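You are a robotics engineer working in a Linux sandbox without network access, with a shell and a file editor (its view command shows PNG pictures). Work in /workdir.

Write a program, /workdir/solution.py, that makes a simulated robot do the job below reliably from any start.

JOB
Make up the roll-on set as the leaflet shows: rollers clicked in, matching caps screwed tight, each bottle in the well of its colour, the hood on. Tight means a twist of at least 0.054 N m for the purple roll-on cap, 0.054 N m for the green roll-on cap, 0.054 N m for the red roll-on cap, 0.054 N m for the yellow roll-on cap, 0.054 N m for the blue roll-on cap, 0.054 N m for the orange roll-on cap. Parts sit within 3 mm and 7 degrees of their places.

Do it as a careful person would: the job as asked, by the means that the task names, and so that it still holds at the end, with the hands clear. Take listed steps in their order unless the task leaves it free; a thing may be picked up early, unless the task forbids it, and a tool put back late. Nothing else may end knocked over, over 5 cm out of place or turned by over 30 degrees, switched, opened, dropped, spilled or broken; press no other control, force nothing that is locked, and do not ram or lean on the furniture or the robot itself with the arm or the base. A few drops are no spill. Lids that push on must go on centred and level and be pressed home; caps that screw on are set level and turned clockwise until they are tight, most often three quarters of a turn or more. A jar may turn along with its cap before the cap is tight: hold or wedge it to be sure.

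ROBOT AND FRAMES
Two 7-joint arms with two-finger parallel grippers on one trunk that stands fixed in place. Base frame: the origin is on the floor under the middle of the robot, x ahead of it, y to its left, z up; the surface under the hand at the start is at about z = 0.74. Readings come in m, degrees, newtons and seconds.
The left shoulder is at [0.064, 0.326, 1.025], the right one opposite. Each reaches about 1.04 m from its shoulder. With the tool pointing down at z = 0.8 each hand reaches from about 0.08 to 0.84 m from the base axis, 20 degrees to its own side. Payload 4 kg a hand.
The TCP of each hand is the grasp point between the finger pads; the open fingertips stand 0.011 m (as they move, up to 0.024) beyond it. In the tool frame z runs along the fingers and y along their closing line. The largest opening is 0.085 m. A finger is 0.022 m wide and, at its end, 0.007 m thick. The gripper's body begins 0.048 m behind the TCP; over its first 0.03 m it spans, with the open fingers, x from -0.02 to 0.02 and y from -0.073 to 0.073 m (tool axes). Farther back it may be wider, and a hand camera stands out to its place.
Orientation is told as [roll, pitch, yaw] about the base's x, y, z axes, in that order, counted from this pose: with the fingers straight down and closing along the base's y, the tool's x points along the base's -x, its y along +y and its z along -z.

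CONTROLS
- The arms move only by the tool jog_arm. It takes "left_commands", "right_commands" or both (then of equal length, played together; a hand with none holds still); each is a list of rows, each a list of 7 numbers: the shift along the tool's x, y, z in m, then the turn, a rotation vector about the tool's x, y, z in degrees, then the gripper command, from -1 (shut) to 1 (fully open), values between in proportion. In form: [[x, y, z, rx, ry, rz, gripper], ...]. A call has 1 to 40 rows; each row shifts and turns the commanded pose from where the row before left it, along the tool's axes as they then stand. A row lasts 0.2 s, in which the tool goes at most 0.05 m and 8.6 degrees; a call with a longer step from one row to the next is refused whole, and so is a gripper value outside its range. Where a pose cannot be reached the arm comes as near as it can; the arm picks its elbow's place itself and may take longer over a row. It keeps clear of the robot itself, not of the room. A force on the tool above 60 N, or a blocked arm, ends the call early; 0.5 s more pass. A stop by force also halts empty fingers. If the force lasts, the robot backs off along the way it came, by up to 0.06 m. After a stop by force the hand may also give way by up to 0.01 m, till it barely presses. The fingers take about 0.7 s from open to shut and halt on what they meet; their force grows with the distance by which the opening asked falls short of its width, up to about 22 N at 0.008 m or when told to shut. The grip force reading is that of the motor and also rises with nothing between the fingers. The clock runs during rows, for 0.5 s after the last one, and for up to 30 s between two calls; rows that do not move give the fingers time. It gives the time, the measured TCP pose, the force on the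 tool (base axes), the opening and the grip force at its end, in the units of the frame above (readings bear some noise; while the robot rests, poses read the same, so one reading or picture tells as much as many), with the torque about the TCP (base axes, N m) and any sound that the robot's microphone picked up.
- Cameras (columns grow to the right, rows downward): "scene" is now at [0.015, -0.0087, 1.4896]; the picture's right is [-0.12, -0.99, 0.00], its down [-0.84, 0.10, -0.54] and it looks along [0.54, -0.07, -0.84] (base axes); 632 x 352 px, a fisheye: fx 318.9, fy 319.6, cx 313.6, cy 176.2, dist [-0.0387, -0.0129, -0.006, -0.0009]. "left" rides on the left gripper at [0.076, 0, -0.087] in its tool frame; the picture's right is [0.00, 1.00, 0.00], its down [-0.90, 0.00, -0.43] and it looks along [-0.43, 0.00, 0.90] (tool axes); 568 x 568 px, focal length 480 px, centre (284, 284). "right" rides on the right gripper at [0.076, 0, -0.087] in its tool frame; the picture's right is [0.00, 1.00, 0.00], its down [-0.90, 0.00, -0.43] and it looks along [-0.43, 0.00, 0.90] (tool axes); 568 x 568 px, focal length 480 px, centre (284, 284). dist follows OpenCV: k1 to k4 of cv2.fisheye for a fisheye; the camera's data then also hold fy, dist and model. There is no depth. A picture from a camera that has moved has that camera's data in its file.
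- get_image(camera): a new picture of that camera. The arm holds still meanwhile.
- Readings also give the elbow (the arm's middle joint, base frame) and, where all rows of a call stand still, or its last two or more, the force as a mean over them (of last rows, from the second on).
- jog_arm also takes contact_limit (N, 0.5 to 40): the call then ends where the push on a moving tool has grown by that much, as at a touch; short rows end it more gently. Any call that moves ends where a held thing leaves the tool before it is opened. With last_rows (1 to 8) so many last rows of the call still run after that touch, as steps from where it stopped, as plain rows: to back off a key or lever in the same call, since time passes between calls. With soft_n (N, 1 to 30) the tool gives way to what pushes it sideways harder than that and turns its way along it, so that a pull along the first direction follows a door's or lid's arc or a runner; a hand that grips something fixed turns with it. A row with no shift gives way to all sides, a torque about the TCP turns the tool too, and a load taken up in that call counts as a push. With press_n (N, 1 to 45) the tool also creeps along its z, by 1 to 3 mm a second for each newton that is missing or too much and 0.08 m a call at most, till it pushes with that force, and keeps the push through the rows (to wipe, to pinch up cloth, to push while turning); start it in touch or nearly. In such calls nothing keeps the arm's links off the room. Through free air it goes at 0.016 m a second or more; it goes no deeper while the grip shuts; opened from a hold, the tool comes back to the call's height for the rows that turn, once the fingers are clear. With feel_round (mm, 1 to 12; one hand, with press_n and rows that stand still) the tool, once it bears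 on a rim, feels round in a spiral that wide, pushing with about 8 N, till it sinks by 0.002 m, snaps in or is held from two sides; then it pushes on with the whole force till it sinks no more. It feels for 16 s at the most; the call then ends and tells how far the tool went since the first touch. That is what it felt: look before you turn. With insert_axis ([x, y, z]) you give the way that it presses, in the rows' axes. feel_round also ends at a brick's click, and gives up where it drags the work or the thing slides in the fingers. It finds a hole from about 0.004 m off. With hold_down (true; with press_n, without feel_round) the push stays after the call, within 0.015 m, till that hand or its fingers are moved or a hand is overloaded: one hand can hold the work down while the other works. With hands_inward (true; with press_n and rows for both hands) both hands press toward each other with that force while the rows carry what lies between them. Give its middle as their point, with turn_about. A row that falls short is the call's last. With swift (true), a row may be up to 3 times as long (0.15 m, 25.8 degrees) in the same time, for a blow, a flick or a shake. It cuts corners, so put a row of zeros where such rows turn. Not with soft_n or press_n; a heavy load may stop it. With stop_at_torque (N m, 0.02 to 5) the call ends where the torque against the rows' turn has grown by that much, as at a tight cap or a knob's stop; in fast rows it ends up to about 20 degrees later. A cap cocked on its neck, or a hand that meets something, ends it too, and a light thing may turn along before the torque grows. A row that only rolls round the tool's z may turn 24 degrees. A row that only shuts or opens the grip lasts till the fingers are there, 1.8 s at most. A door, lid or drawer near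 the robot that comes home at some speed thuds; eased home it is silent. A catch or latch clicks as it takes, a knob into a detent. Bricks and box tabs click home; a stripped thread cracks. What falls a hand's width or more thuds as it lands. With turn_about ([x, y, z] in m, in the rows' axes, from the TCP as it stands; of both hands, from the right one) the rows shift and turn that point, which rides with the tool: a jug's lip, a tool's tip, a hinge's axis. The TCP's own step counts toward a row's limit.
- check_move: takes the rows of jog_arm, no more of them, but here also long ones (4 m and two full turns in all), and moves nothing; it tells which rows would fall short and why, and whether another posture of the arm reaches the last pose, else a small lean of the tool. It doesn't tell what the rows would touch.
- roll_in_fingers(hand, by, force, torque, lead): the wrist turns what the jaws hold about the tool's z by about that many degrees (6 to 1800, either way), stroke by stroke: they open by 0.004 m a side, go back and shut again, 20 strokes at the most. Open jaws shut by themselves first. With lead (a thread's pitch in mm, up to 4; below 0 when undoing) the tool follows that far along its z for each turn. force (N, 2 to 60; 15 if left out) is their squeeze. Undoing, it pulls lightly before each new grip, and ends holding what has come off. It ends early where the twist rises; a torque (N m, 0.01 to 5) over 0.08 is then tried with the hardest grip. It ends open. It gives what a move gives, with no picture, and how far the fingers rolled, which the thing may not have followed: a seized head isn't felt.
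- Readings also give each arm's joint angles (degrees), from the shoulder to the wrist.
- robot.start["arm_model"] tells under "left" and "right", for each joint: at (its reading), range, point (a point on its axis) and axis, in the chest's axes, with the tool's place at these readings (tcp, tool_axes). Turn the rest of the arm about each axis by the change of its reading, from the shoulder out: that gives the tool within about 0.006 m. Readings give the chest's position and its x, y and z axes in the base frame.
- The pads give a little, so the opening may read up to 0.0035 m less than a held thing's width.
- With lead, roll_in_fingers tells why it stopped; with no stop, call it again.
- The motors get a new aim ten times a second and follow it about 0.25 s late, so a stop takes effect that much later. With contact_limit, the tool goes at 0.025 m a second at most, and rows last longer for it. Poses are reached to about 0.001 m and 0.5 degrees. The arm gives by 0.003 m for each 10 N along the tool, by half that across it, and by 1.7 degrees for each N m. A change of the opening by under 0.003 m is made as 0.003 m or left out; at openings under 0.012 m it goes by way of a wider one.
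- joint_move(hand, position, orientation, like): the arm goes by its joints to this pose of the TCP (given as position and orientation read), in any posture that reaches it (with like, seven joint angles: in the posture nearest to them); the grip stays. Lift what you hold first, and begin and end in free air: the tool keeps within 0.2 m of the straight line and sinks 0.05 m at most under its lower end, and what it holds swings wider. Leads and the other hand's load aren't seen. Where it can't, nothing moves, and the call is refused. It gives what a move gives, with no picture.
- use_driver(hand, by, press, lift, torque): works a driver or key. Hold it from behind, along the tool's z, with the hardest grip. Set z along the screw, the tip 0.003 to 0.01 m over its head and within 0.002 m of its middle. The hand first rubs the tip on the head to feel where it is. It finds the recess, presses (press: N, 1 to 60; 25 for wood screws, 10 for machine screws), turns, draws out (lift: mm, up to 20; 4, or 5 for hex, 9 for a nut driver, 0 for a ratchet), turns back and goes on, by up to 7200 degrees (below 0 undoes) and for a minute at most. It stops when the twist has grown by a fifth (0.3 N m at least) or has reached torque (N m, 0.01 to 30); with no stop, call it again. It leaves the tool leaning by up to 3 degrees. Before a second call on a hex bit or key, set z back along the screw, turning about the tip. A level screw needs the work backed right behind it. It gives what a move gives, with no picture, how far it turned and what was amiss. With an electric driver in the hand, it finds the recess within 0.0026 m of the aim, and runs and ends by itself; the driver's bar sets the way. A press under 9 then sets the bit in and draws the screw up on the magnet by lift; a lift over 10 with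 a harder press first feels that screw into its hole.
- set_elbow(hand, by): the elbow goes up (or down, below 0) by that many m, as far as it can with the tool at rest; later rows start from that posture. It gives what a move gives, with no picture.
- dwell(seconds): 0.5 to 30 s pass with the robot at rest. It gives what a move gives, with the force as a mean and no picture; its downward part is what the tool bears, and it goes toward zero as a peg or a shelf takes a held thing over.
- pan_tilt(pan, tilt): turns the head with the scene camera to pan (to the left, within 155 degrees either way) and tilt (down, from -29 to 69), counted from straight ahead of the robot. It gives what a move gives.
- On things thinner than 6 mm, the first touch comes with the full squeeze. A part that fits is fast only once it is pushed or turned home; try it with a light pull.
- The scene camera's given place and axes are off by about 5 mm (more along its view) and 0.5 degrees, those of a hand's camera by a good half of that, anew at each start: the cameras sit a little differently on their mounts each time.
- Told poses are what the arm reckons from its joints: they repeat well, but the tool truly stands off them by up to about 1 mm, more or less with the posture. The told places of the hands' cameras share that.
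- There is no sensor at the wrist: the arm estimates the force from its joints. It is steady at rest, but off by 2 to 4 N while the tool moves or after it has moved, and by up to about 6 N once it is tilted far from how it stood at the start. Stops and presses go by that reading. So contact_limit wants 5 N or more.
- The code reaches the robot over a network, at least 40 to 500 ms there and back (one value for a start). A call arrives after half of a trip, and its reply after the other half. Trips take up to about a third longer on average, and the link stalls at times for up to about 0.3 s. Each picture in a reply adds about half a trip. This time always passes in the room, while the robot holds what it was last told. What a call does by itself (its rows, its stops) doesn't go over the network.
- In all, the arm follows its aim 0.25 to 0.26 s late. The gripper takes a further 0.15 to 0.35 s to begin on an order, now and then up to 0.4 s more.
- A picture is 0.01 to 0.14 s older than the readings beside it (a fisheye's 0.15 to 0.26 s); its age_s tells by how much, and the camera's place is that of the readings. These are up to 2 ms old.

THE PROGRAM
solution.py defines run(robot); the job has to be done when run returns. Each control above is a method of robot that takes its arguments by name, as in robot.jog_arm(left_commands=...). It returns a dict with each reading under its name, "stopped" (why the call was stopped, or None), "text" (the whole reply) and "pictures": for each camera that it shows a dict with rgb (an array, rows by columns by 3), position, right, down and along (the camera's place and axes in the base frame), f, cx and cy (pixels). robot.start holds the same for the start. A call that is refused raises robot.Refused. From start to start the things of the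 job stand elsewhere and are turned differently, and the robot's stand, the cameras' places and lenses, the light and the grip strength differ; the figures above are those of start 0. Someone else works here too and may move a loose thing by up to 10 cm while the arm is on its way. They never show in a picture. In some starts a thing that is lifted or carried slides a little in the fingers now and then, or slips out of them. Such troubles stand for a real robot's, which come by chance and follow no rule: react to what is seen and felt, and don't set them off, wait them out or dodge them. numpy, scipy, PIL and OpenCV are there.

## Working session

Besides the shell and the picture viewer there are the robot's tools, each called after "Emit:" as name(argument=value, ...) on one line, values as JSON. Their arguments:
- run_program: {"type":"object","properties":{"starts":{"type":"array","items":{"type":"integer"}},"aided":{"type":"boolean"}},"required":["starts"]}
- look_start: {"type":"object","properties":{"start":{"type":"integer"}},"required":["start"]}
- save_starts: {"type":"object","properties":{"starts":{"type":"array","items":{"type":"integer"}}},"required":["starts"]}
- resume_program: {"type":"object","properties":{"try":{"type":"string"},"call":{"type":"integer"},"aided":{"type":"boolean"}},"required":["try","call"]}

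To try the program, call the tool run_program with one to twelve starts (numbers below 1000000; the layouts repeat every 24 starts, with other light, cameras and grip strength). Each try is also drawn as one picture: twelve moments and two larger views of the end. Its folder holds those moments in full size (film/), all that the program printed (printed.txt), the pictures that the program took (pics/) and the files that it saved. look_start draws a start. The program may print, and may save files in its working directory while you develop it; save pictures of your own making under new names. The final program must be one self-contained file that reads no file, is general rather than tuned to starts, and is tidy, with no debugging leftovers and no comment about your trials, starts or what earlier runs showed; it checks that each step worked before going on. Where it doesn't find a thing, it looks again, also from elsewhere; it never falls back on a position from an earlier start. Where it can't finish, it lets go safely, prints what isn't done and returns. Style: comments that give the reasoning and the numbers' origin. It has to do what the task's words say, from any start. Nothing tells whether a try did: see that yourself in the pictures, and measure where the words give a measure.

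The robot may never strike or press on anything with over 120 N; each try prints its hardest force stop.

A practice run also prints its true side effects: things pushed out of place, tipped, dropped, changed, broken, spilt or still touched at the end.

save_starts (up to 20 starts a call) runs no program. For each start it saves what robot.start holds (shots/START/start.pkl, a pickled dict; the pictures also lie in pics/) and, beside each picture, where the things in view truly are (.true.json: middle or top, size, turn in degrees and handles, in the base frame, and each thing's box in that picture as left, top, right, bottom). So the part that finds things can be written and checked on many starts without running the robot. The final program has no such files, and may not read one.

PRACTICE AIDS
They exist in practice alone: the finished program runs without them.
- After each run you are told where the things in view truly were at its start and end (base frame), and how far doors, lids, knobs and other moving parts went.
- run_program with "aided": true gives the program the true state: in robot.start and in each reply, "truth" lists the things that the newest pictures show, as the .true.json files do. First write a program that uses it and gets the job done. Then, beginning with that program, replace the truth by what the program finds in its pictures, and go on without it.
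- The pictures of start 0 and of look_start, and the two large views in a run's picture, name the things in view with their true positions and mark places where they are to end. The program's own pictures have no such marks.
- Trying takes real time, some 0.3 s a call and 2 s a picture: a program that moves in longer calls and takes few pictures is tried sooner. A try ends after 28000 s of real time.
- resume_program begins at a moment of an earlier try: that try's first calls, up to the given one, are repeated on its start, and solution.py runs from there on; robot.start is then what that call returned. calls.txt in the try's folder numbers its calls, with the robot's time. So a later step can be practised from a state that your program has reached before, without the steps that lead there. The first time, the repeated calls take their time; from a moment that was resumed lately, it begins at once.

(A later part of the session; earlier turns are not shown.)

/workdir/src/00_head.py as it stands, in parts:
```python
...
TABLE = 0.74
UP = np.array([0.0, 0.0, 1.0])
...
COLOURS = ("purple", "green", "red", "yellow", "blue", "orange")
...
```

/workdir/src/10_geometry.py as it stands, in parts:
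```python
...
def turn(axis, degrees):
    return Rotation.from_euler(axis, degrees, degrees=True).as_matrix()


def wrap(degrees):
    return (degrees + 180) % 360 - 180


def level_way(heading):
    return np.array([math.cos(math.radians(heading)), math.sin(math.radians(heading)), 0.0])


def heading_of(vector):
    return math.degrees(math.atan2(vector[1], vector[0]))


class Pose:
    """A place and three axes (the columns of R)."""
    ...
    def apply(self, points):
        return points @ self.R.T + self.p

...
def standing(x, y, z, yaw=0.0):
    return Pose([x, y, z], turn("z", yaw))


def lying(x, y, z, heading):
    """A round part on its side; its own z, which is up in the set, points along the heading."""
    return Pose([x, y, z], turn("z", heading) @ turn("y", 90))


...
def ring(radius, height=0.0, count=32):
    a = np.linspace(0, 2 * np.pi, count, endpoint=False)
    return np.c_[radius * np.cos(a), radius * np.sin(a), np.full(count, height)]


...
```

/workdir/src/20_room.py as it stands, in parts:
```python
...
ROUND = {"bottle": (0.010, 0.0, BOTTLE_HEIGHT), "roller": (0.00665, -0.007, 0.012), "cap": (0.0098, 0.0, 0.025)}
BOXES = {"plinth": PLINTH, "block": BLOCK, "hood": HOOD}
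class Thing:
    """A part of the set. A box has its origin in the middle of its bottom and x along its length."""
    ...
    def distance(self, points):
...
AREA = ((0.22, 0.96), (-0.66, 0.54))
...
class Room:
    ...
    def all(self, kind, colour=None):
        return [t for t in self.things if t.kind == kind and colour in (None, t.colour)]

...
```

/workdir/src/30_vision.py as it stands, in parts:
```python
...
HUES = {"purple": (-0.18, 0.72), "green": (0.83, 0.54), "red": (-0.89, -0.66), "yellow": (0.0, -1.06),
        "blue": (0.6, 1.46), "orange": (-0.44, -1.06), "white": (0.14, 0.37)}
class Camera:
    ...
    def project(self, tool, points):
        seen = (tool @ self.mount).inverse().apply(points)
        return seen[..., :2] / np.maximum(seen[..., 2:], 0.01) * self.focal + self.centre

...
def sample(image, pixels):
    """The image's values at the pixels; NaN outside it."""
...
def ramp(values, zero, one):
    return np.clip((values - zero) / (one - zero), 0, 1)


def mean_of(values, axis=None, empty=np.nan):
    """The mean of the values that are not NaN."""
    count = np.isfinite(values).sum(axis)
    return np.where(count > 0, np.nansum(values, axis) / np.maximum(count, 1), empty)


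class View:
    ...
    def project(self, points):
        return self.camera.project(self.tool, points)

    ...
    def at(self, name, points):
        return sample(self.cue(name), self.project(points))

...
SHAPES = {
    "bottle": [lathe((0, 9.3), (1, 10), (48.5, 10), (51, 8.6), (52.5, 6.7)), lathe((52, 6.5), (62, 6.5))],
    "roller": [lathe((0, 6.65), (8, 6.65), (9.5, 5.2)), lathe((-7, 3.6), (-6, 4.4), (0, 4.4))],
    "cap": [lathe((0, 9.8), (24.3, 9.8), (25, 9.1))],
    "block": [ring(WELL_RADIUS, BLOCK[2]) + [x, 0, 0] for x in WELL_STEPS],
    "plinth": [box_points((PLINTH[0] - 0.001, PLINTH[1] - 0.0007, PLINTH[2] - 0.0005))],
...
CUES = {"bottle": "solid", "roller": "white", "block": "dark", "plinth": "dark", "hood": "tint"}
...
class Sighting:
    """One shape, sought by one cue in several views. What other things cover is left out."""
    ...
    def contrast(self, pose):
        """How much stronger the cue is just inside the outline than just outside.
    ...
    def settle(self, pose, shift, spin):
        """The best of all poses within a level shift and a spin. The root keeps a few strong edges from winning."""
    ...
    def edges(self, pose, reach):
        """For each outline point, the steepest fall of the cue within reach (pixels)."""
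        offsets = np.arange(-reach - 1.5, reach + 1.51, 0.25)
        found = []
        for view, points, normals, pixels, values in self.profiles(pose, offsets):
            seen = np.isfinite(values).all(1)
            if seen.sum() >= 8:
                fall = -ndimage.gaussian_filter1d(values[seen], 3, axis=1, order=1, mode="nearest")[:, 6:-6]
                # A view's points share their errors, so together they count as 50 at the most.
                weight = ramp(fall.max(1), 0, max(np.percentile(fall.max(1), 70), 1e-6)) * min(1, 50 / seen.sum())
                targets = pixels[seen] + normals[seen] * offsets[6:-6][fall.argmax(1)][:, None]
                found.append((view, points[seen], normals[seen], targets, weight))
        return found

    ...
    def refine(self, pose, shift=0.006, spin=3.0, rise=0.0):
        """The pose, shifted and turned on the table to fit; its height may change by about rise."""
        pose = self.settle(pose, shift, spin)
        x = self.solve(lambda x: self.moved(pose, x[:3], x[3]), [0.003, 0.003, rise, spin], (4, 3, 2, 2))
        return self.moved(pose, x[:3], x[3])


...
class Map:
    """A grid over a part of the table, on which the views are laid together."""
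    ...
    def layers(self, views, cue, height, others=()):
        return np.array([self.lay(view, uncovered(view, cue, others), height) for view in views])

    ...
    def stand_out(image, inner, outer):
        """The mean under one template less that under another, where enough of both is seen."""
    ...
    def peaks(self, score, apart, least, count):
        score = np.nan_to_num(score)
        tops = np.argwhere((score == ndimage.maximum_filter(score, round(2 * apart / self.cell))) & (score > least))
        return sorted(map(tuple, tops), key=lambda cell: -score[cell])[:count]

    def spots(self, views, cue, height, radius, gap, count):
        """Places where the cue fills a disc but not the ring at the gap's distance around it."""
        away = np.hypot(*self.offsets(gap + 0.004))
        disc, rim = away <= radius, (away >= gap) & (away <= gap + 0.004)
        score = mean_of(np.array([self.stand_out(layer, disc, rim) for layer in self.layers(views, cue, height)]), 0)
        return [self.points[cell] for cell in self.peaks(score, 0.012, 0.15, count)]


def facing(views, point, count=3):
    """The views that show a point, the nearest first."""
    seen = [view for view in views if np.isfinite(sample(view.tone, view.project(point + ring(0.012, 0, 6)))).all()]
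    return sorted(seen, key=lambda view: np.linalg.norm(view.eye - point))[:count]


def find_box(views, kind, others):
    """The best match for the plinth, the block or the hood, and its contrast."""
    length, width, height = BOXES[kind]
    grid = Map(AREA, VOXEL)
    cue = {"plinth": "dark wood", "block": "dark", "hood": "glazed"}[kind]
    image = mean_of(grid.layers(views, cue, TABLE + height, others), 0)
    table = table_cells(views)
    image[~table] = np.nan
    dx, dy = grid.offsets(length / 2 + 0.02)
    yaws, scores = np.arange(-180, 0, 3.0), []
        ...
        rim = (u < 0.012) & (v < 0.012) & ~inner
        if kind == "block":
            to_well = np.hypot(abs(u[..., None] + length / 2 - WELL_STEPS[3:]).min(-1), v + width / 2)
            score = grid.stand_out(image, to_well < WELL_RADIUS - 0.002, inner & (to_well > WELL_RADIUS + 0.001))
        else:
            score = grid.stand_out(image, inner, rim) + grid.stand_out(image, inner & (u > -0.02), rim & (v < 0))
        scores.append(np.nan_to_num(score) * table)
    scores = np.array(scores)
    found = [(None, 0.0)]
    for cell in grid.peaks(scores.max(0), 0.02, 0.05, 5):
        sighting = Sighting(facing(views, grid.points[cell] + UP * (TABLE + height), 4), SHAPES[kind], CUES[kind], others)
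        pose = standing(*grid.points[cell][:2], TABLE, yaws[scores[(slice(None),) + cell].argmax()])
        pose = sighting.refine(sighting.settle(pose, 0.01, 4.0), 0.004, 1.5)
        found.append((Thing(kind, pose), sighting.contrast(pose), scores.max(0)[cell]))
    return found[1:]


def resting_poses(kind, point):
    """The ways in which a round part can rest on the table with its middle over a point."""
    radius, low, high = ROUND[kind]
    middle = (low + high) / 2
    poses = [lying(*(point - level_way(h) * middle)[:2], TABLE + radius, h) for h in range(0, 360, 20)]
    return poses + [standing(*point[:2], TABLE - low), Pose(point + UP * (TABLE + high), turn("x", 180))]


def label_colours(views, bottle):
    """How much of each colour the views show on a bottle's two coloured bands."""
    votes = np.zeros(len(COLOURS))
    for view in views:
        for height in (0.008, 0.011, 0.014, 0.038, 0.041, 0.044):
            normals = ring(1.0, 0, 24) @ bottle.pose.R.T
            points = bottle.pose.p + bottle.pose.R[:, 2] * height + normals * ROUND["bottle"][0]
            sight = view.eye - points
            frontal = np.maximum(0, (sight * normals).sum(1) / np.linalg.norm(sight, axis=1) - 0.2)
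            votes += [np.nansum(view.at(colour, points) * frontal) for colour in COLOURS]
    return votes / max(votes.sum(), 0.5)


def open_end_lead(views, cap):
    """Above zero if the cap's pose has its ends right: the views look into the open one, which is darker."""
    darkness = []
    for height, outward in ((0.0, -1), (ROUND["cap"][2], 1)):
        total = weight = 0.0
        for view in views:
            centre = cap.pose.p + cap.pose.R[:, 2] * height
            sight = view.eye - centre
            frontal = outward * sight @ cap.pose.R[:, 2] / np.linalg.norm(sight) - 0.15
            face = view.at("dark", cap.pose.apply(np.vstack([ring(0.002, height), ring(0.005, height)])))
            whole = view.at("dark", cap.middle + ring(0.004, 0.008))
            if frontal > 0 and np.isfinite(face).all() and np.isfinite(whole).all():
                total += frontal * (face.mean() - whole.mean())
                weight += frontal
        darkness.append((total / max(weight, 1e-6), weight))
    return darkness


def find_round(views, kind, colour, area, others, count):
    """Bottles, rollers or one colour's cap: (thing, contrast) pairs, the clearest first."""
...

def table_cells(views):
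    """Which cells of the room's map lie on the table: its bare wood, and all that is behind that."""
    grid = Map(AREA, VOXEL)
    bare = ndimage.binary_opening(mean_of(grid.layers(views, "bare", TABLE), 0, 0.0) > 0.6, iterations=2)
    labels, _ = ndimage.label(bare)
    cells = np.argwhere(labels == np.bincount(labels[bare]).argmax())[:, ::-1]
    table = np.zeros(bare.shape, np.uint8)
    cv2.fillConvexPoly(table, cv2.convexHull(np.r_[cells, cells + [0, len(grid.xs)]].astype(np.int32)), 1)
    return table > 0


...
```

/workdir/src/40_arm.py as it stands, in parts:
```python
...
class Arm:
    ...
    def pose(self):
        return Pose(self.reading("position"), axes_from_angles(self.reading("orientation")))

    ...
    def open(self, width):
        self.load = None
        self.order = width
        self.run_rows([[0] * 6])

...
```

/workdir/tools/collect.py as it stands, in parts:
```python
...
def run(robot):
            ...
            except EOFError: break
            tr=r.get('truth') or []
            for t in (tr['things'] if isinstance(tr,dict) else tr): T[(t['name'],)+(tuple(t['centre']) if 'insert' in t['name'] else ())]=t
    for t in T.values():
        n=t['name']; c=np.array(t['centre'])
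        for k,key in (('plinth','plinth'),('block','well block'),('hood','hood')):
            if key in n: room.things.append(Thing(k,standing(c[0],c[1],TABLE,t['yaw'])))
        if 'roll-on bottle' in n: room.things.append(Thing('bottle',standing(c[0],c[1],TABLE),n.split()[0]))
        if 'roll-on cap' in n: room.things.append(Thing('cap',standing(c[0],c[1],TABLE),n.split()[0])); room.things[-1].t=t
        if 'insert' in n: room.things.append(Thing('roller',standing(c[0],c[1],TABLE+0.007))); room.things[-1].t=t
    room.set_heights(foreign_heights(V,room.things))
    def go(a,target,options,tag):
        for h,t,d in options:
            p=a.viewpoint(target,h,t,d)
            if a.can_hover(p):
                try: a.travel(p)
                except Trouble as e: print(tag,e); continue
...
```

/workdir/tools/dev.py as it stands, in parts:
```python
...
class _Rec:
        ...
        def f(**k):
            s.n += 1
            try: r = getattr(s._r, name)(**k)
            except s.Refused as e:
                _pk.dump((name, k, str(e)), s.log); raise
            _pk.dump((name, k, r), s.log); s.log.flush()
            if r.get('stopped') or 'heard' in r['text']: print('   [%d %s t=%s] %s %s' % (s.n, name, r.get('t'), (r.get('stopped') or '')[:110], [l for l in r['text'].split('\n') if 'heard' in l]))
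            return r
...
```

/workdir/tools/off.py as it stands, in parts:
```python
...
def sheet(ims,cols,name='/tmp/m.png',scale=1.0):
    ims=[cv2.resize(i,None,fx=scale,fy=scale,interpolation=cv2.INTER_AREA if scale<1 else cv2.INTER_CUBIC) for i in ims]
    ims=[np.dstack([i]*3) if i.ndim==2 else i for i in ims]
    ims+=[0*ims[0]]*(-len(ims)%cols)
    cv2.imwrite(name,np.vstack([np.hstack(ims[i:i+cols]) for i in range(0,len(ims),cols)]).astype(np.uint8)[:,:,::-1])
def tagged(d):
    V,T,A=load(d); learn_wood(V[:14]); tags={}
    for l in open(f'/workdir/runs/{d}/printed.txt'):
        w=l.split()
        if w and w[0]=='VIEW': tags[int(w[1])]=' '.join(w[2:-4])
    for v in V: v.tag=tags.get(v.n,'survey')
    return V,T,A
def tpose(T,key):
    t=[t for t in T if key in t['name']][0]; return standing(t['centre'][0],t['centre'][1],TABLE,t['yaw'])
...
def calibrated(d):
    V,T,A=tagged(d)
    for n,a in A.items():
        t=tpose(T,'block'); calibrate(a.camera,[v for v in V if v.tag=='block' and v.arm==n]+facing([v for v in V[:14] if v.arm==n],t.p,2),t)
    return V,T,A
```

View /tmp/m.png

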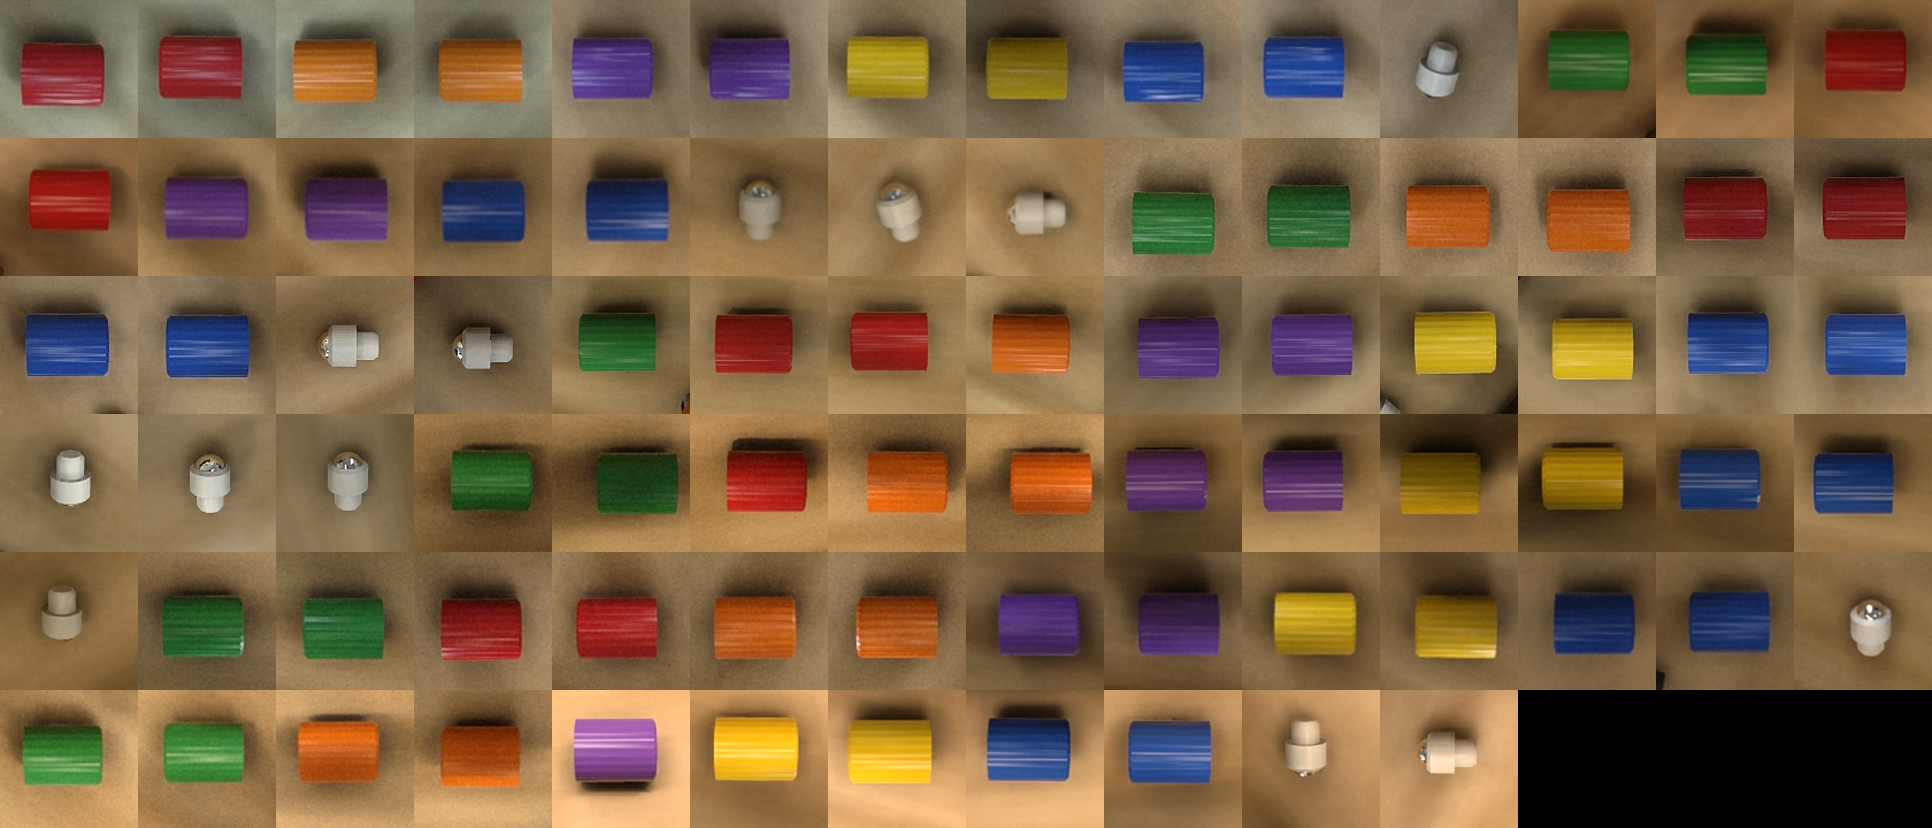

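```bash
cd /workdir && cat > /tmp/s.py <<'E'
exec(open('/workdir/tools/off.py').read())
rows=[]; ims={0:[],1:[]}
for d in sys.argv[1:]:
    V,T,A=calibrated(d)
    for t in T:
        if 'roll-on cap' not in t['name']: continue
        col=t['name'].split()[0]; c=np.array(t['centre']); pose=lying(*(c-level_way(t['yaw'])*0.0125)[:2],TABLE+0.0098,t['yaw'])
        for v in facing(V,c,99):
            for end,(h,out) in enumerate(((0,-1),(0.025,1))):
                ctr=pose.apply(UP*h); s=v.eye-ctr; dist=np.linalg.norm(s); f=out*s@pose.R[:,2]/dist
                if f<0.25: continue
                g=Sighting([v],SHAPES['cap'],col); q=g.refine(pose,0.003,8)
                if g.contrast(q)<0.3: continue
                B=lambda P:np.nanmean(sample(v.tone[...,0].copy(),v.project(q.apply(P))))
                inner=B(np.vstack([ring(0.002,h),ring(0.0045,h)])); rim=B(ring(0.0086,h)); side=np.nanmean(sample(v.tone[...,0].copy(),v.project(q.apply(np.c_[np.zeros((8,2)),np.linspace(0.006,0.019,8)])+UP*0.0098)))
                rows.append((end,f,dist,inner-rim,inner-side))
                u=np.round(v.project(c)).astype(int); r=int(0.022*480/dist)
                if dist<0.3 and (u>r).all() and (u<568-r).all():
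                    im=cv2.resize(np.clip(v.rgb[u[1]-r:u[1]+r,u[0]-r:u[0]+r]*1.4,0,255).astype(np.uint8),(110,110)); cv2.putText(im,'%.2f %.2f'%(f,inner-rim),(2,12),0,0.4,(255,255,255)); ims[end].append(im)
R=np.array(rows)
for lo,hi in ((0.25,0.35),(0.35,0.5),(0.5,1)):
  for near in (1,0):
    for e in (0,1):
        m=(R[:,0]==e)&(R[:,1]>lo)&(R[:,1]<=hi)&((R[:,2]<0.3)==near)
        if m.any(): print(lo,hi,'near' if near else 'far',e,m.sum(),'rim',np.round(np.percentile(R[m,3],[0,10,50,90,100]),2),'side',np.round(np.percentile(R[m,4],[0,10,50,90,100]),2))
sheet(ims[0][:32]+ims[1][:32],16)
E
python3 /tmp/s.py 016_start{0,1,3,6,7,9,11} 2>&1 | grep -v -i warn
```

```text
0.25 0.35 near 0 4 rim [-0.83 -0.76 -0.54 -0.48 -0.47] side [-1.29 -1.26 -1.08 -0.9  -0.86]
0.25 0.35 near 1 11 rim [-0.19 -0.17 -0.08 -0.05 -0.05] side [-0.79 -0.75 -0.69 -0.48 -0.44]
0.25 0.35 far 0 9 rim [-0.84 -0.82 -0.56 -0.3  -0.07] side [-1.6  -1.48 -0.99 -0.75 -0.7 ]
0.25 0.35 far 1 7 rim [-0.22 -0.22 -0.18 -0.15 -0.15] side [-0.88 -0.86 -0.73 -0.59 -0.52]
0.35 0.5 near 0 10 rim [-1.14 -1.11 -1.02 -0.82 -0.8 ] side [-2.09 -1.96 -1.72 -1.53 -1.29]
0.35 0.5 near 1 13 rim [-0.22 -0.21 -0.15 -0.07 -0.06] side [-1.1  -0.93 -0.68 -0.56 -0.49]
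0.35 0.5 far 0 20 rim [-1.65 -1.37 -0.78 -0.54 -0.51] side [-2.3  -1.91 -1.3  -0.97 -0.8 ]
0.35 0.5 far 1 20 rim [-0.45 -0.29 -0.16 -0.11 -0.09] side [-1.21 -1.05 -0.77 -0.64 -0.56]
0.5 1 near 0 5 rim [-1.06 -1.03 -0.99 -0.83 -0.78] side [-1.95 -1.93 -1.85 -1.6  -1.57]
0.5 1 near 1 9 rim [-0.26 -0.24 -0.14 -0.08 -0.08] side [-1.1  -1.08 -0.85 -0.81 -0.7 ]
0.5 1 far 0 3 rim [-1.14 -1.1  -0.97 -0.91 -0.89] side [-1.69 -1.69 -1.66 -1.52 -1.48]
0.5 1 far 1 4 rim [-0.2  -0.17 -0.07 -0.03 -0.02] side [-0.83 -0.82 -0.78 -0.62 -0.57]
```

View /tmp/m.png

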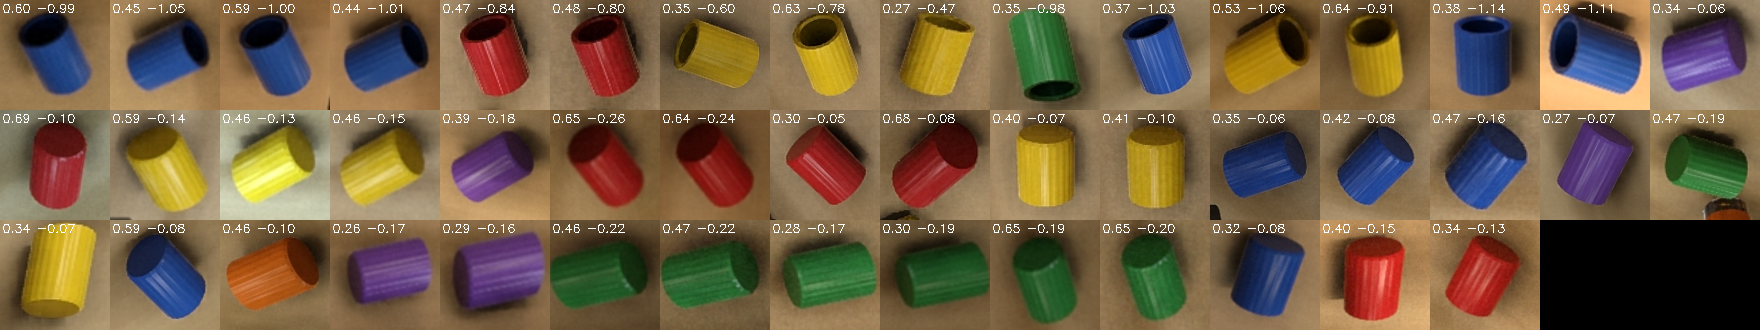

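```bash
cd /workdir && python3 - <<'E'
p='src/30_vision.py'; s=open(p).read()
s=s.replace('''    found = [(None, 0.0)]
    for cell in grid.peaks(scores.max(0), 0.02, 0.05, 5):''','''    found = []
    for cell in grid.peaks(scores.max(0), 0.02, 0.3, 4):''')
s=s.replace('''        found.append((Thing(kind, pose), sighting.contrast(pose), scores.max(0)[cell]))
    return found[1:]
''','''        found.append((Thing(kind, pose), (sighting.contrast(pose) + scores.max(0)[cell]) / 2))
    return found
''').replace('"""The best match for the plinth, the block or the hood, and its contrast."""','"""Matches for the plinth, the block or the hood, each with its score."""')
a=s.index('def resting_poses'); b=s.index('def table_cells')
s=s[:a]+'''def resting_poses(kind, point):
    """The ways in which a round part can rest on the table with its middle over a point."""
    radius, low, high = ROUND[kind]
    middle = (low + high) / 2
    poses = [lying(*(point - level_way(h) * middle)[:2], TABLE + radius, h) for h in range(0, 360, 20)]
    return poses + [standing(*point[:2], TABLE - low), Pose([*point[:2], TABLE + high], turn("x", 180))]


def label_colour(views, bottle):
    """The colour of a bottle's two coloured bands, and how fully the views show it there."""
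    votes, total = np.zeros(len(COLOURS)), 1.0
    normals = ring(1.0, 0, 24) @ bottle.pose.R.T
    for view, height in itertools.product(views, (0.008, 0.011, 0.014, 0.038, 0.041, 0.044)):
        points = bottle.pose.apply(ring(ROUND["bottle"][0], height, 24))
        sight = view.eye - points
        frontal = np.maximum(0, (sight * normals).sum(1) / np.linalg.norm(sight, axis=1) - 0.2)
        shown = np.array([view.at(colour, points) for colour in COLOURS])
        votes += np.nansum(shown * frontal, 1)
        total += frontal[np.isfinite(shown[0])].sum()
    return COLOURS[votes.argmax()], votes.max() / total


def open_end_lead(views, cap):
    """Above zero if the cap's pose has its ends right. An open end is 0.5 to 1.1 darker
    in its middle than on its rim, a closed one 0.3 at the most."""
    lead = 0.0
    for view, (height, outward) in itertools.product(views, ((0.0, -1), (ROUND["cap"][2], 1))):
        sight = view.eye - cap.pose.apply(UP * height)
        frontal = outward * sight @ cap.pose.R[:, 2] / np.linalg.norm(sight) - 0.25
        middle, rim = (view.at("dark", cap.pose.apply(ring(radius, height))).mean() for radius in (0.0035, 0.0086))
        if frontal > 0 and np.isfinite(middle - rim):
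            lead -= outward * frontal * np.clip(middle - rim - 0.4, -0.3, 0.3) / np.linalg.norm(sight)
    return lead


def turned_over(thing):
    """The thing's pose with its two ends exchanged."""
    return thing.pose @ Pose(UP * sum(ROUND[thing.kind][1:]), turn("x", 180))


def sight_of(views, thing, others):
    cue = thing.colour if thing.kind == "cap" else CUES[thing.kind]
    return Sighting(views, SHAPES[thing.kind], cue, [other for other in others if other is not thing])


def find_round(views, kind, colour, others, count):
    """Matches for a bottle, a roller or one colour's cap, each with its score."""
    grid = Map(AREA, 0.002)
    radius, low, high = ROUND[kind]
    if kind == "bottle":
        spots = (grid.spots(views, "solid", TABLE + 0.05, 0.007, 0.018, others)[:count + 8]
                 + grid.spots(views, "solid", TABLE + radius, 0.008, 0.034, others)[:4])
    else:
        spots = grid.spots(views, colour or CUES[kind], TABLE + radius, radius * 0.75, (high - low) * 0.7,
                           others)[:count + 4]
    found = []
    for point in spots:
        thing = Thing(kind, Pose(point + UP * (TABLE + radius)), colour)
        near = facing(views, thing.pose.p, 4)
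        if not near or any(other.distance(thing.pose.p[None])[0] < 0.002 for other in others):
            continue
        sighting = sight_of(near, thing, others)
        poses = sorted(resting_poses(kind, point), key=sighting.contrast)[-5:]
        poses = [sighting.settle(pose, radius * 0.6, 12.0) for pose in poses]
        thing.pose = sighting.refine(max(poses, key=sighting.contrast), 0.002, 12.0)
        score = sighting.contrast(thing.pose)
        if kind == "bottle":
            thing.colour, shown = label_colour(facing(views, thing.middle, 9), thing)
            score *= ramp(shown, 0.05, 0.3)
        if kind == "cap" and open_end_lead(views, thing) < 0:
            thing.pose = turned_over(thing)
        found.append((thing, score))
    return found


'''+s[b:]
s=s.replace('def spots(self, views, cue, height, radius, gap, count):','def spots(self, views, cue, height, radius, gap, others):')
s=s.replace('''        score = mean_of(np.array([self.stand_out(layer, disc, rim) for layer in self.layers(views, cue, height)]), 0)
        return [self.points[cell] for cell in self.peaks(score, 0.012, 0.15, count)]''','''        scores = [self.stand_out(layer, disc, rim) for layer in self.layers(views, cue, height, others)]
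        # What one view alone shows, like a drawing on a leaflet, counts for less.
        score = np.nansum(scores, 0) / (np.isfinite(scores).sum(0) + 0.5)
        return [self.points[cell] for cell in self.peaks(score, 0.012, 0.15, 30)]''')
open(p,'w').write(s)
E
cat > /tmp/t1.py <<'E'
exec(open('/workdir/tools/off.py').read())
def near(T,key,th):
    c=[t for t in T if all(k in t['name'] for k in key.split())]; p=th.middle
    if not c: return '?'
    t=min(c,key=lambda t:np.linalg.norm(np.array(t['centre'][:2])-p[:2])); e=1000*np.linalg.norm(np.array(t['centre'][:2])-p[:2])
    return '%.1f'%e+('' if e>9 or th.kind!='cap' else 'h%.0f'%wrap(heading_of(th.pose.R[:,2])-t['yaw']))+('L' if th.lies else '') if e<9 else 'X(%.2f,%.2f)'%tuple(p[:2])
for d in sys.argv[1:]:
    t0=time.time(); V,T,A=calibrated(d); S=V[:14]; print(d); things=[Thing(k,tpose(T,k)) for k in BOXES]
    srt=lambda F:sorted(F,key=lambda f:-f[1])
    F=srt(find_round(S,'bottle',None,things,6))
    print('   bottles',' '.join('%s/%.2f'%(near(T,t.colour+' bottle',t),c) for t,c in F[:11]),'%.0fs'%(time.time()-t0))
    for col in COLOURS: things+=[t for t,c in F if t.colour==col][:1]
    print('   caps',end=' ')
    for col in COLOURS:
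        F=srt(find_round(S,'cap',col,things,1)); print(' '.join('%s/%.2f'%(near(T,col+' roll-on cap',t),c) for t,c in F[:2] if c>0.15),'l%.2f'%open_end_lead(S,F[0][0]),end=' | '); things.append(F[0][0])
    F=srt(find_round(S,'roller',None,things,6))
    print('%.0fs'%(time.time()-t0),'\n   rollers',' '.join('%s/%.2f'%(near(T,'insert',t),c) for t,c in F[:8]),'%.0fs'%(time.time()-t0))
E
export OMP_NUM_THREADS=1 OPENBLAS_NUM_THREADS=1; python3 /tmp/t1.py 016_start{0,1,3} > /tmp/o1 & python3 /tmp/t1.py 016_start{6,7,9,11} > /tmp/o2; wait; cat /tmp/o1 /tmp/o2
```

```text
016_start0
   bottles 0.8/0.70 1.5/0.68 1.3/0.64 0.9/0.59 1.6/0.54 X(0.37,-0.28)/0.30 X(0.49,0.31)/0.27 X(0.65,-0.22)/0.25 X(0.58,0.27)/0.23 X(0.62,0.22)/0.20 X(0.38,-0.29)/0.15 16s
   caps 0.1h1L/0.57 X(0.78,-0.62)/0.41 l0.00 | 1.4h0L/0.62 l0.16 | 1.3h1L/0.47 l0.00 | 0.8h-0L/0.77 l0.01 | 0.6h-0L/0.67 l0.00 | 1.4h0L/0.81 X(0.64,-0.59)/0.16 l0.19 | 41s 
   rollers 0.5L/0.63 1.6L/0.63 0.8L/0.62 0.6L/0.59 0.7L/0.49 0.3L/0.46 X(0.73,-0.53)/0.36 X(0.67,0.46)/0.33 41s
016_start1
   bottles 0.3/0.74 0.6/0.64 0.2/0.62 0.1/0.57 0.7/0.53 0.4/0.48 X(0.52,0.12)/0.31 X(0.59,-0.62)/0.21 X(0.80,-0.19)/0.18 X(0.59,-0.20)/0.18 X(0.63,0.10)/0.17 14s
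   caps 0.8h0L/0.51 X(0.84,-0.58)/0.27 l0.08 | 0.6h1L/0.39 l0.01 | 0.7h-0L/0.60 l0.03 | 0.6h-0L/0.74 l0.08 | 0.9h1L/0.67 l0.00 | 0.4h-0L/0.55 X(0.59,-0.62)/0.17 l0.09 | 36s 
   rollers 0.8L/0.70 1.3L/0.69 1.0L/0.67 0.5L/0.64 1.7L/0.62 1.1L/0.62 X(0.70,-0.65)/0.34 36s
016_start3
   bottles 0.4/0.80 0.8/0.61 0.5/0.61 0.6/0.51 X(0.45,-0.09)/0.42 0.6/0.35 X(0.65,-0.29)/0.33 0.1/0.19 X(0.42,0.18)/0.15 X(0.39,0.01)/0.15 X(0.42,0.18)/0.15 11s
   caps 0.7h0L/0.59 X(0.78,-0.65)/0.30 l0.30 | 0.4h0L/0.59 l0.00 | 0.3h0L/0.71 l0.09 | 0.2h-0L/0.84 X(0.83,-0.61)/0.20 l0.12 | 0.2h180L/0.78 l0.00 | 0.8h179L/0.77 l0.00 | 35s 
   rollers 0.7L/0.70 0.3L/0.67 0.6L/0.64 0.8L/0.64 0.6L/0.62 0.4L/0.57 X(0.73,-0.66)/0.35 X(0.80,-0.29)/0.32 35s
016_start6
   bottles 0.3/0.77 0.3/0.75 0.7/0.66 1.1/0.65 0.2/0.51 0.9/0.49 X(0.72,0.19)/0.23 X(0.66,0.11)/0.22 X(0.66,0.11)/0.20 X(0.64,0.03)/0.20 X(0.63,-0.39)/0.18 16s
   caps 0.2h1L/0.61 X(0.85,-0.66)/0.33 l0.08 | 0.4h179L/0.60 l0.01 | 0.8h-1L/0.69 l0.15 | 0.4h0L/0.79 X(0.97,-0.61)/0.24 l0.11 | 0.8h0L/0.75 l0.20 | 0.3h-1L/0.74 l0.06 | 40s 
   rollers 0.3L/0.73 0.1L/0.70 0.4L/0.70 0.7L/0.67 0.8L/0.66 0.4L/0.64 X(0.90,0.13)/0.33 X(0.83,-0.66)/0.31 40s
016_start7
   bottles 1.4/0.64 1.5/0.58 1.0/0.55 0.9/0.49 2.7/0.44 X(0.43,-0.35)/0.31 X(0.43,-0.35)/0.31 X(0.51,-0.21)/0.26 X(0.64,-0.55)/0.25 X(0.73,0.23)/0.23 X(0.33,-0.21)/0.22 14s
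   caps 0.4h1L/0.57 X(0.79,-0.63)/0.34 l0.07 | 1.5h-1L/0.51 l0.08 | 1.6h-1L/0.57 l0.01 | 1.1h1L/0.82 l0.07 | 0.9h-0L/0.72 l0.04 | 0.6h-0L/0.64 X(0.64,-0.59)/0.21 l0.00 | 37s 
   rollers 1.4L/0.76 1.2L/0.73 1.7L/0.68 0.6L/0.65 2.4L/0.57 1.6/0.48 X(0.73,-0.54)/0.45 X(0.95,-0.57)/0.35 37s
016_start9
   bottles 1.0/0.84 1.4/0.82 0.9/0.72 1.2/0.68 0.6/0.66 1.1/0.60 X(0.49,0.15)/0.45 X(0.49,0.16)/0.32 X(0.49,0.16)/0.32 X(0.70,-0.23)/0.28 X(0.54,-0.39)/0.28 12s
   caps 0.8h-0L/0.61 X(0.63,0.53)/0.31 l0.02 | 1.0h-2L/0.58 l0.20 | 0.5h1L/0.68 l0.31 | 0.4h-1L/0.63 X(0.79,-0.61)/0.18 l0.14 | 0.5h-179L/0.68 l0.00 | 0.4h163/0.31 l1.91 | 35s 
   rollers 0.2L/0.81 0.4L/0.80 0.6L/0.79 0.3L/0.78 0.8L/0.78 0.2L/0.73 X(0.59,-0.63)/0.47 X(0.80,0.06)/0.35 35s
016_start11
   bottles 0.9/0.72 0.5/0.64 0.3/0.60 0.9/0.48 0.5/0.36 X(0.65,0.08)/0.24 X(0.65,0.08)/0.24 X(0.60,0.19)/0.17 0.7/0.15 X(0.47,-0.24)/0.10 X(0.38,-0.34)/0.00 11s
   caps 0.8h1L/0.52 l0.00 | 1.1h2L/0.42 l0.19 | 1.3h0L/0.57 l0.31 | 0.8h-1L/0.61 X(0.86,-0.61)/0.22 l0.05 | 0.4h-0L/0.70 l0.24 | X(0.83,0.51)/0.17 l0.43 | 34s 
   rollers 0.5L/0.71 0.6L/0.68 0.9L/0.65 0.6L/0.64 0.8L/0.63 0.6L/0.56 X(0.83,0.07)/0.30 X(0.60,-0.54)/0.25 34s
```

```bash
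cd /workdir && cat > /tmp/s.py <<'E'
exec(open('/workdir/tools/off.py').read())
D={c:[] for c in COLOURS}; ims=[]
for d in sys.argv[1:]:
    V,T,A=calibrated(d) if d[:3]=='016' else tagged(d)
    for t in T:
        if 'roll-on cap' not in t['name']: continue
        col=t['name'].split()[0]; c=np.array(t['centre'])
        for v in facing(V[:14],c,2):
            P=c+np.vstack([ring(0.002,0.004),ring(0.004,0.004)]); tone=np.median(sample(v.tone,v.project(P)),0)-v.camera.wood
            D[col].append(np.r_[tone,np.median(v.at(col,P))])
            if col=='orange' and d in('016_start9','016_start11'):
                u=np.round(v.project(c)).astype(int); print(d,v.arm,tone,v.rgb[u[1],u[0]],v.camera.wood); ims+=[v.rgb,np.nan_to_num(v.cue(col))*255]
for c in COLOURS:
    a=np.array(D[c]); print(c,HUES[c],*[np.round(np.percentile(a[:,i],[0,10,50,90,100]),2) for i in range(4)])
sheet(ims,4,scale=0.6)
E
python3 /tmp/s.py 016_start{0,1,3,6,7,9,11} 015_start{2,4,5,8,10}
```

```text
016_start9 left [-0.023  -0.4147 -0.9102] [145  78  31] [ 4.4945 -0.2051 -0.5485]
016_start9 left [-0.0221 -0.3947 -0.8526] [136  72  29] [ 4.4945 -0.2051 -0.5485]
016_start11 left [-0.0925 -0.4014 -0.8547] [178  90  35] [ 4.7969 -0.2265 -0.6005]
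016_start11 left [-0.129  -0.4056 -0.896 ] [173  92  42] [ 4.7969 -0.2265 -0.6005]
purple (-0.18, 0.72) [-0.38 -0.2  -0.08  0.01  0.05] [-0.22 -0.21 -0.16 -0.12 -0.11] [0.67 0.68 0.71 0.75 0.8 ] [0.8  0.86 0.91 0.97 0.99]
green (0.83, 0.54) [-0.61 -0.53 -0.34 -0.25 -0.19] [0.66 0.7  0.76 0.93 0.96] [0.45 0.48 0.54 0.61 0.62] [0.76 0.82 0.88 0.96 0.97]
red (-0.89, -0.66) [-0.48 -0.44 -0.31 -0.18 -0.14] [-1.19 -1.1  -0.88 -0.76 -0.69] [-0.98 -0.86 -0.63 -0.53 -0.45] [0.7  0.82 0.92 0.98 0.99]
yellow (0.0, -1.06) [-0.03  0.04  0.17  0.28  0.33] [-0.02 -0.02 -0.    0.01  0.01] [-1.31 -1.15 -0.88 -0.71 -0.67] [0.63 0.67 0.82 0.99 1.  ]
blue (0.6, 1.46) [-0.57 -0.3  -0.2  -0.07 -0.05] [0.44 0.45 0.51 0.58 0.65] [1.2  1.2  1.31 1.43 1.56] [0.79 0.79 0.88 0.97 1.  ]
orange (-0.44, -1.06) [-0.27 -0.18 -0.09 -0.01  0.03] [-0.47 -0.46 -0.43 -0.4  -0.39] [-1.32 -1.16 -0.94 -0.82 -0.8 ] [0.71 0.74 0.87 0.98 0.99]
```

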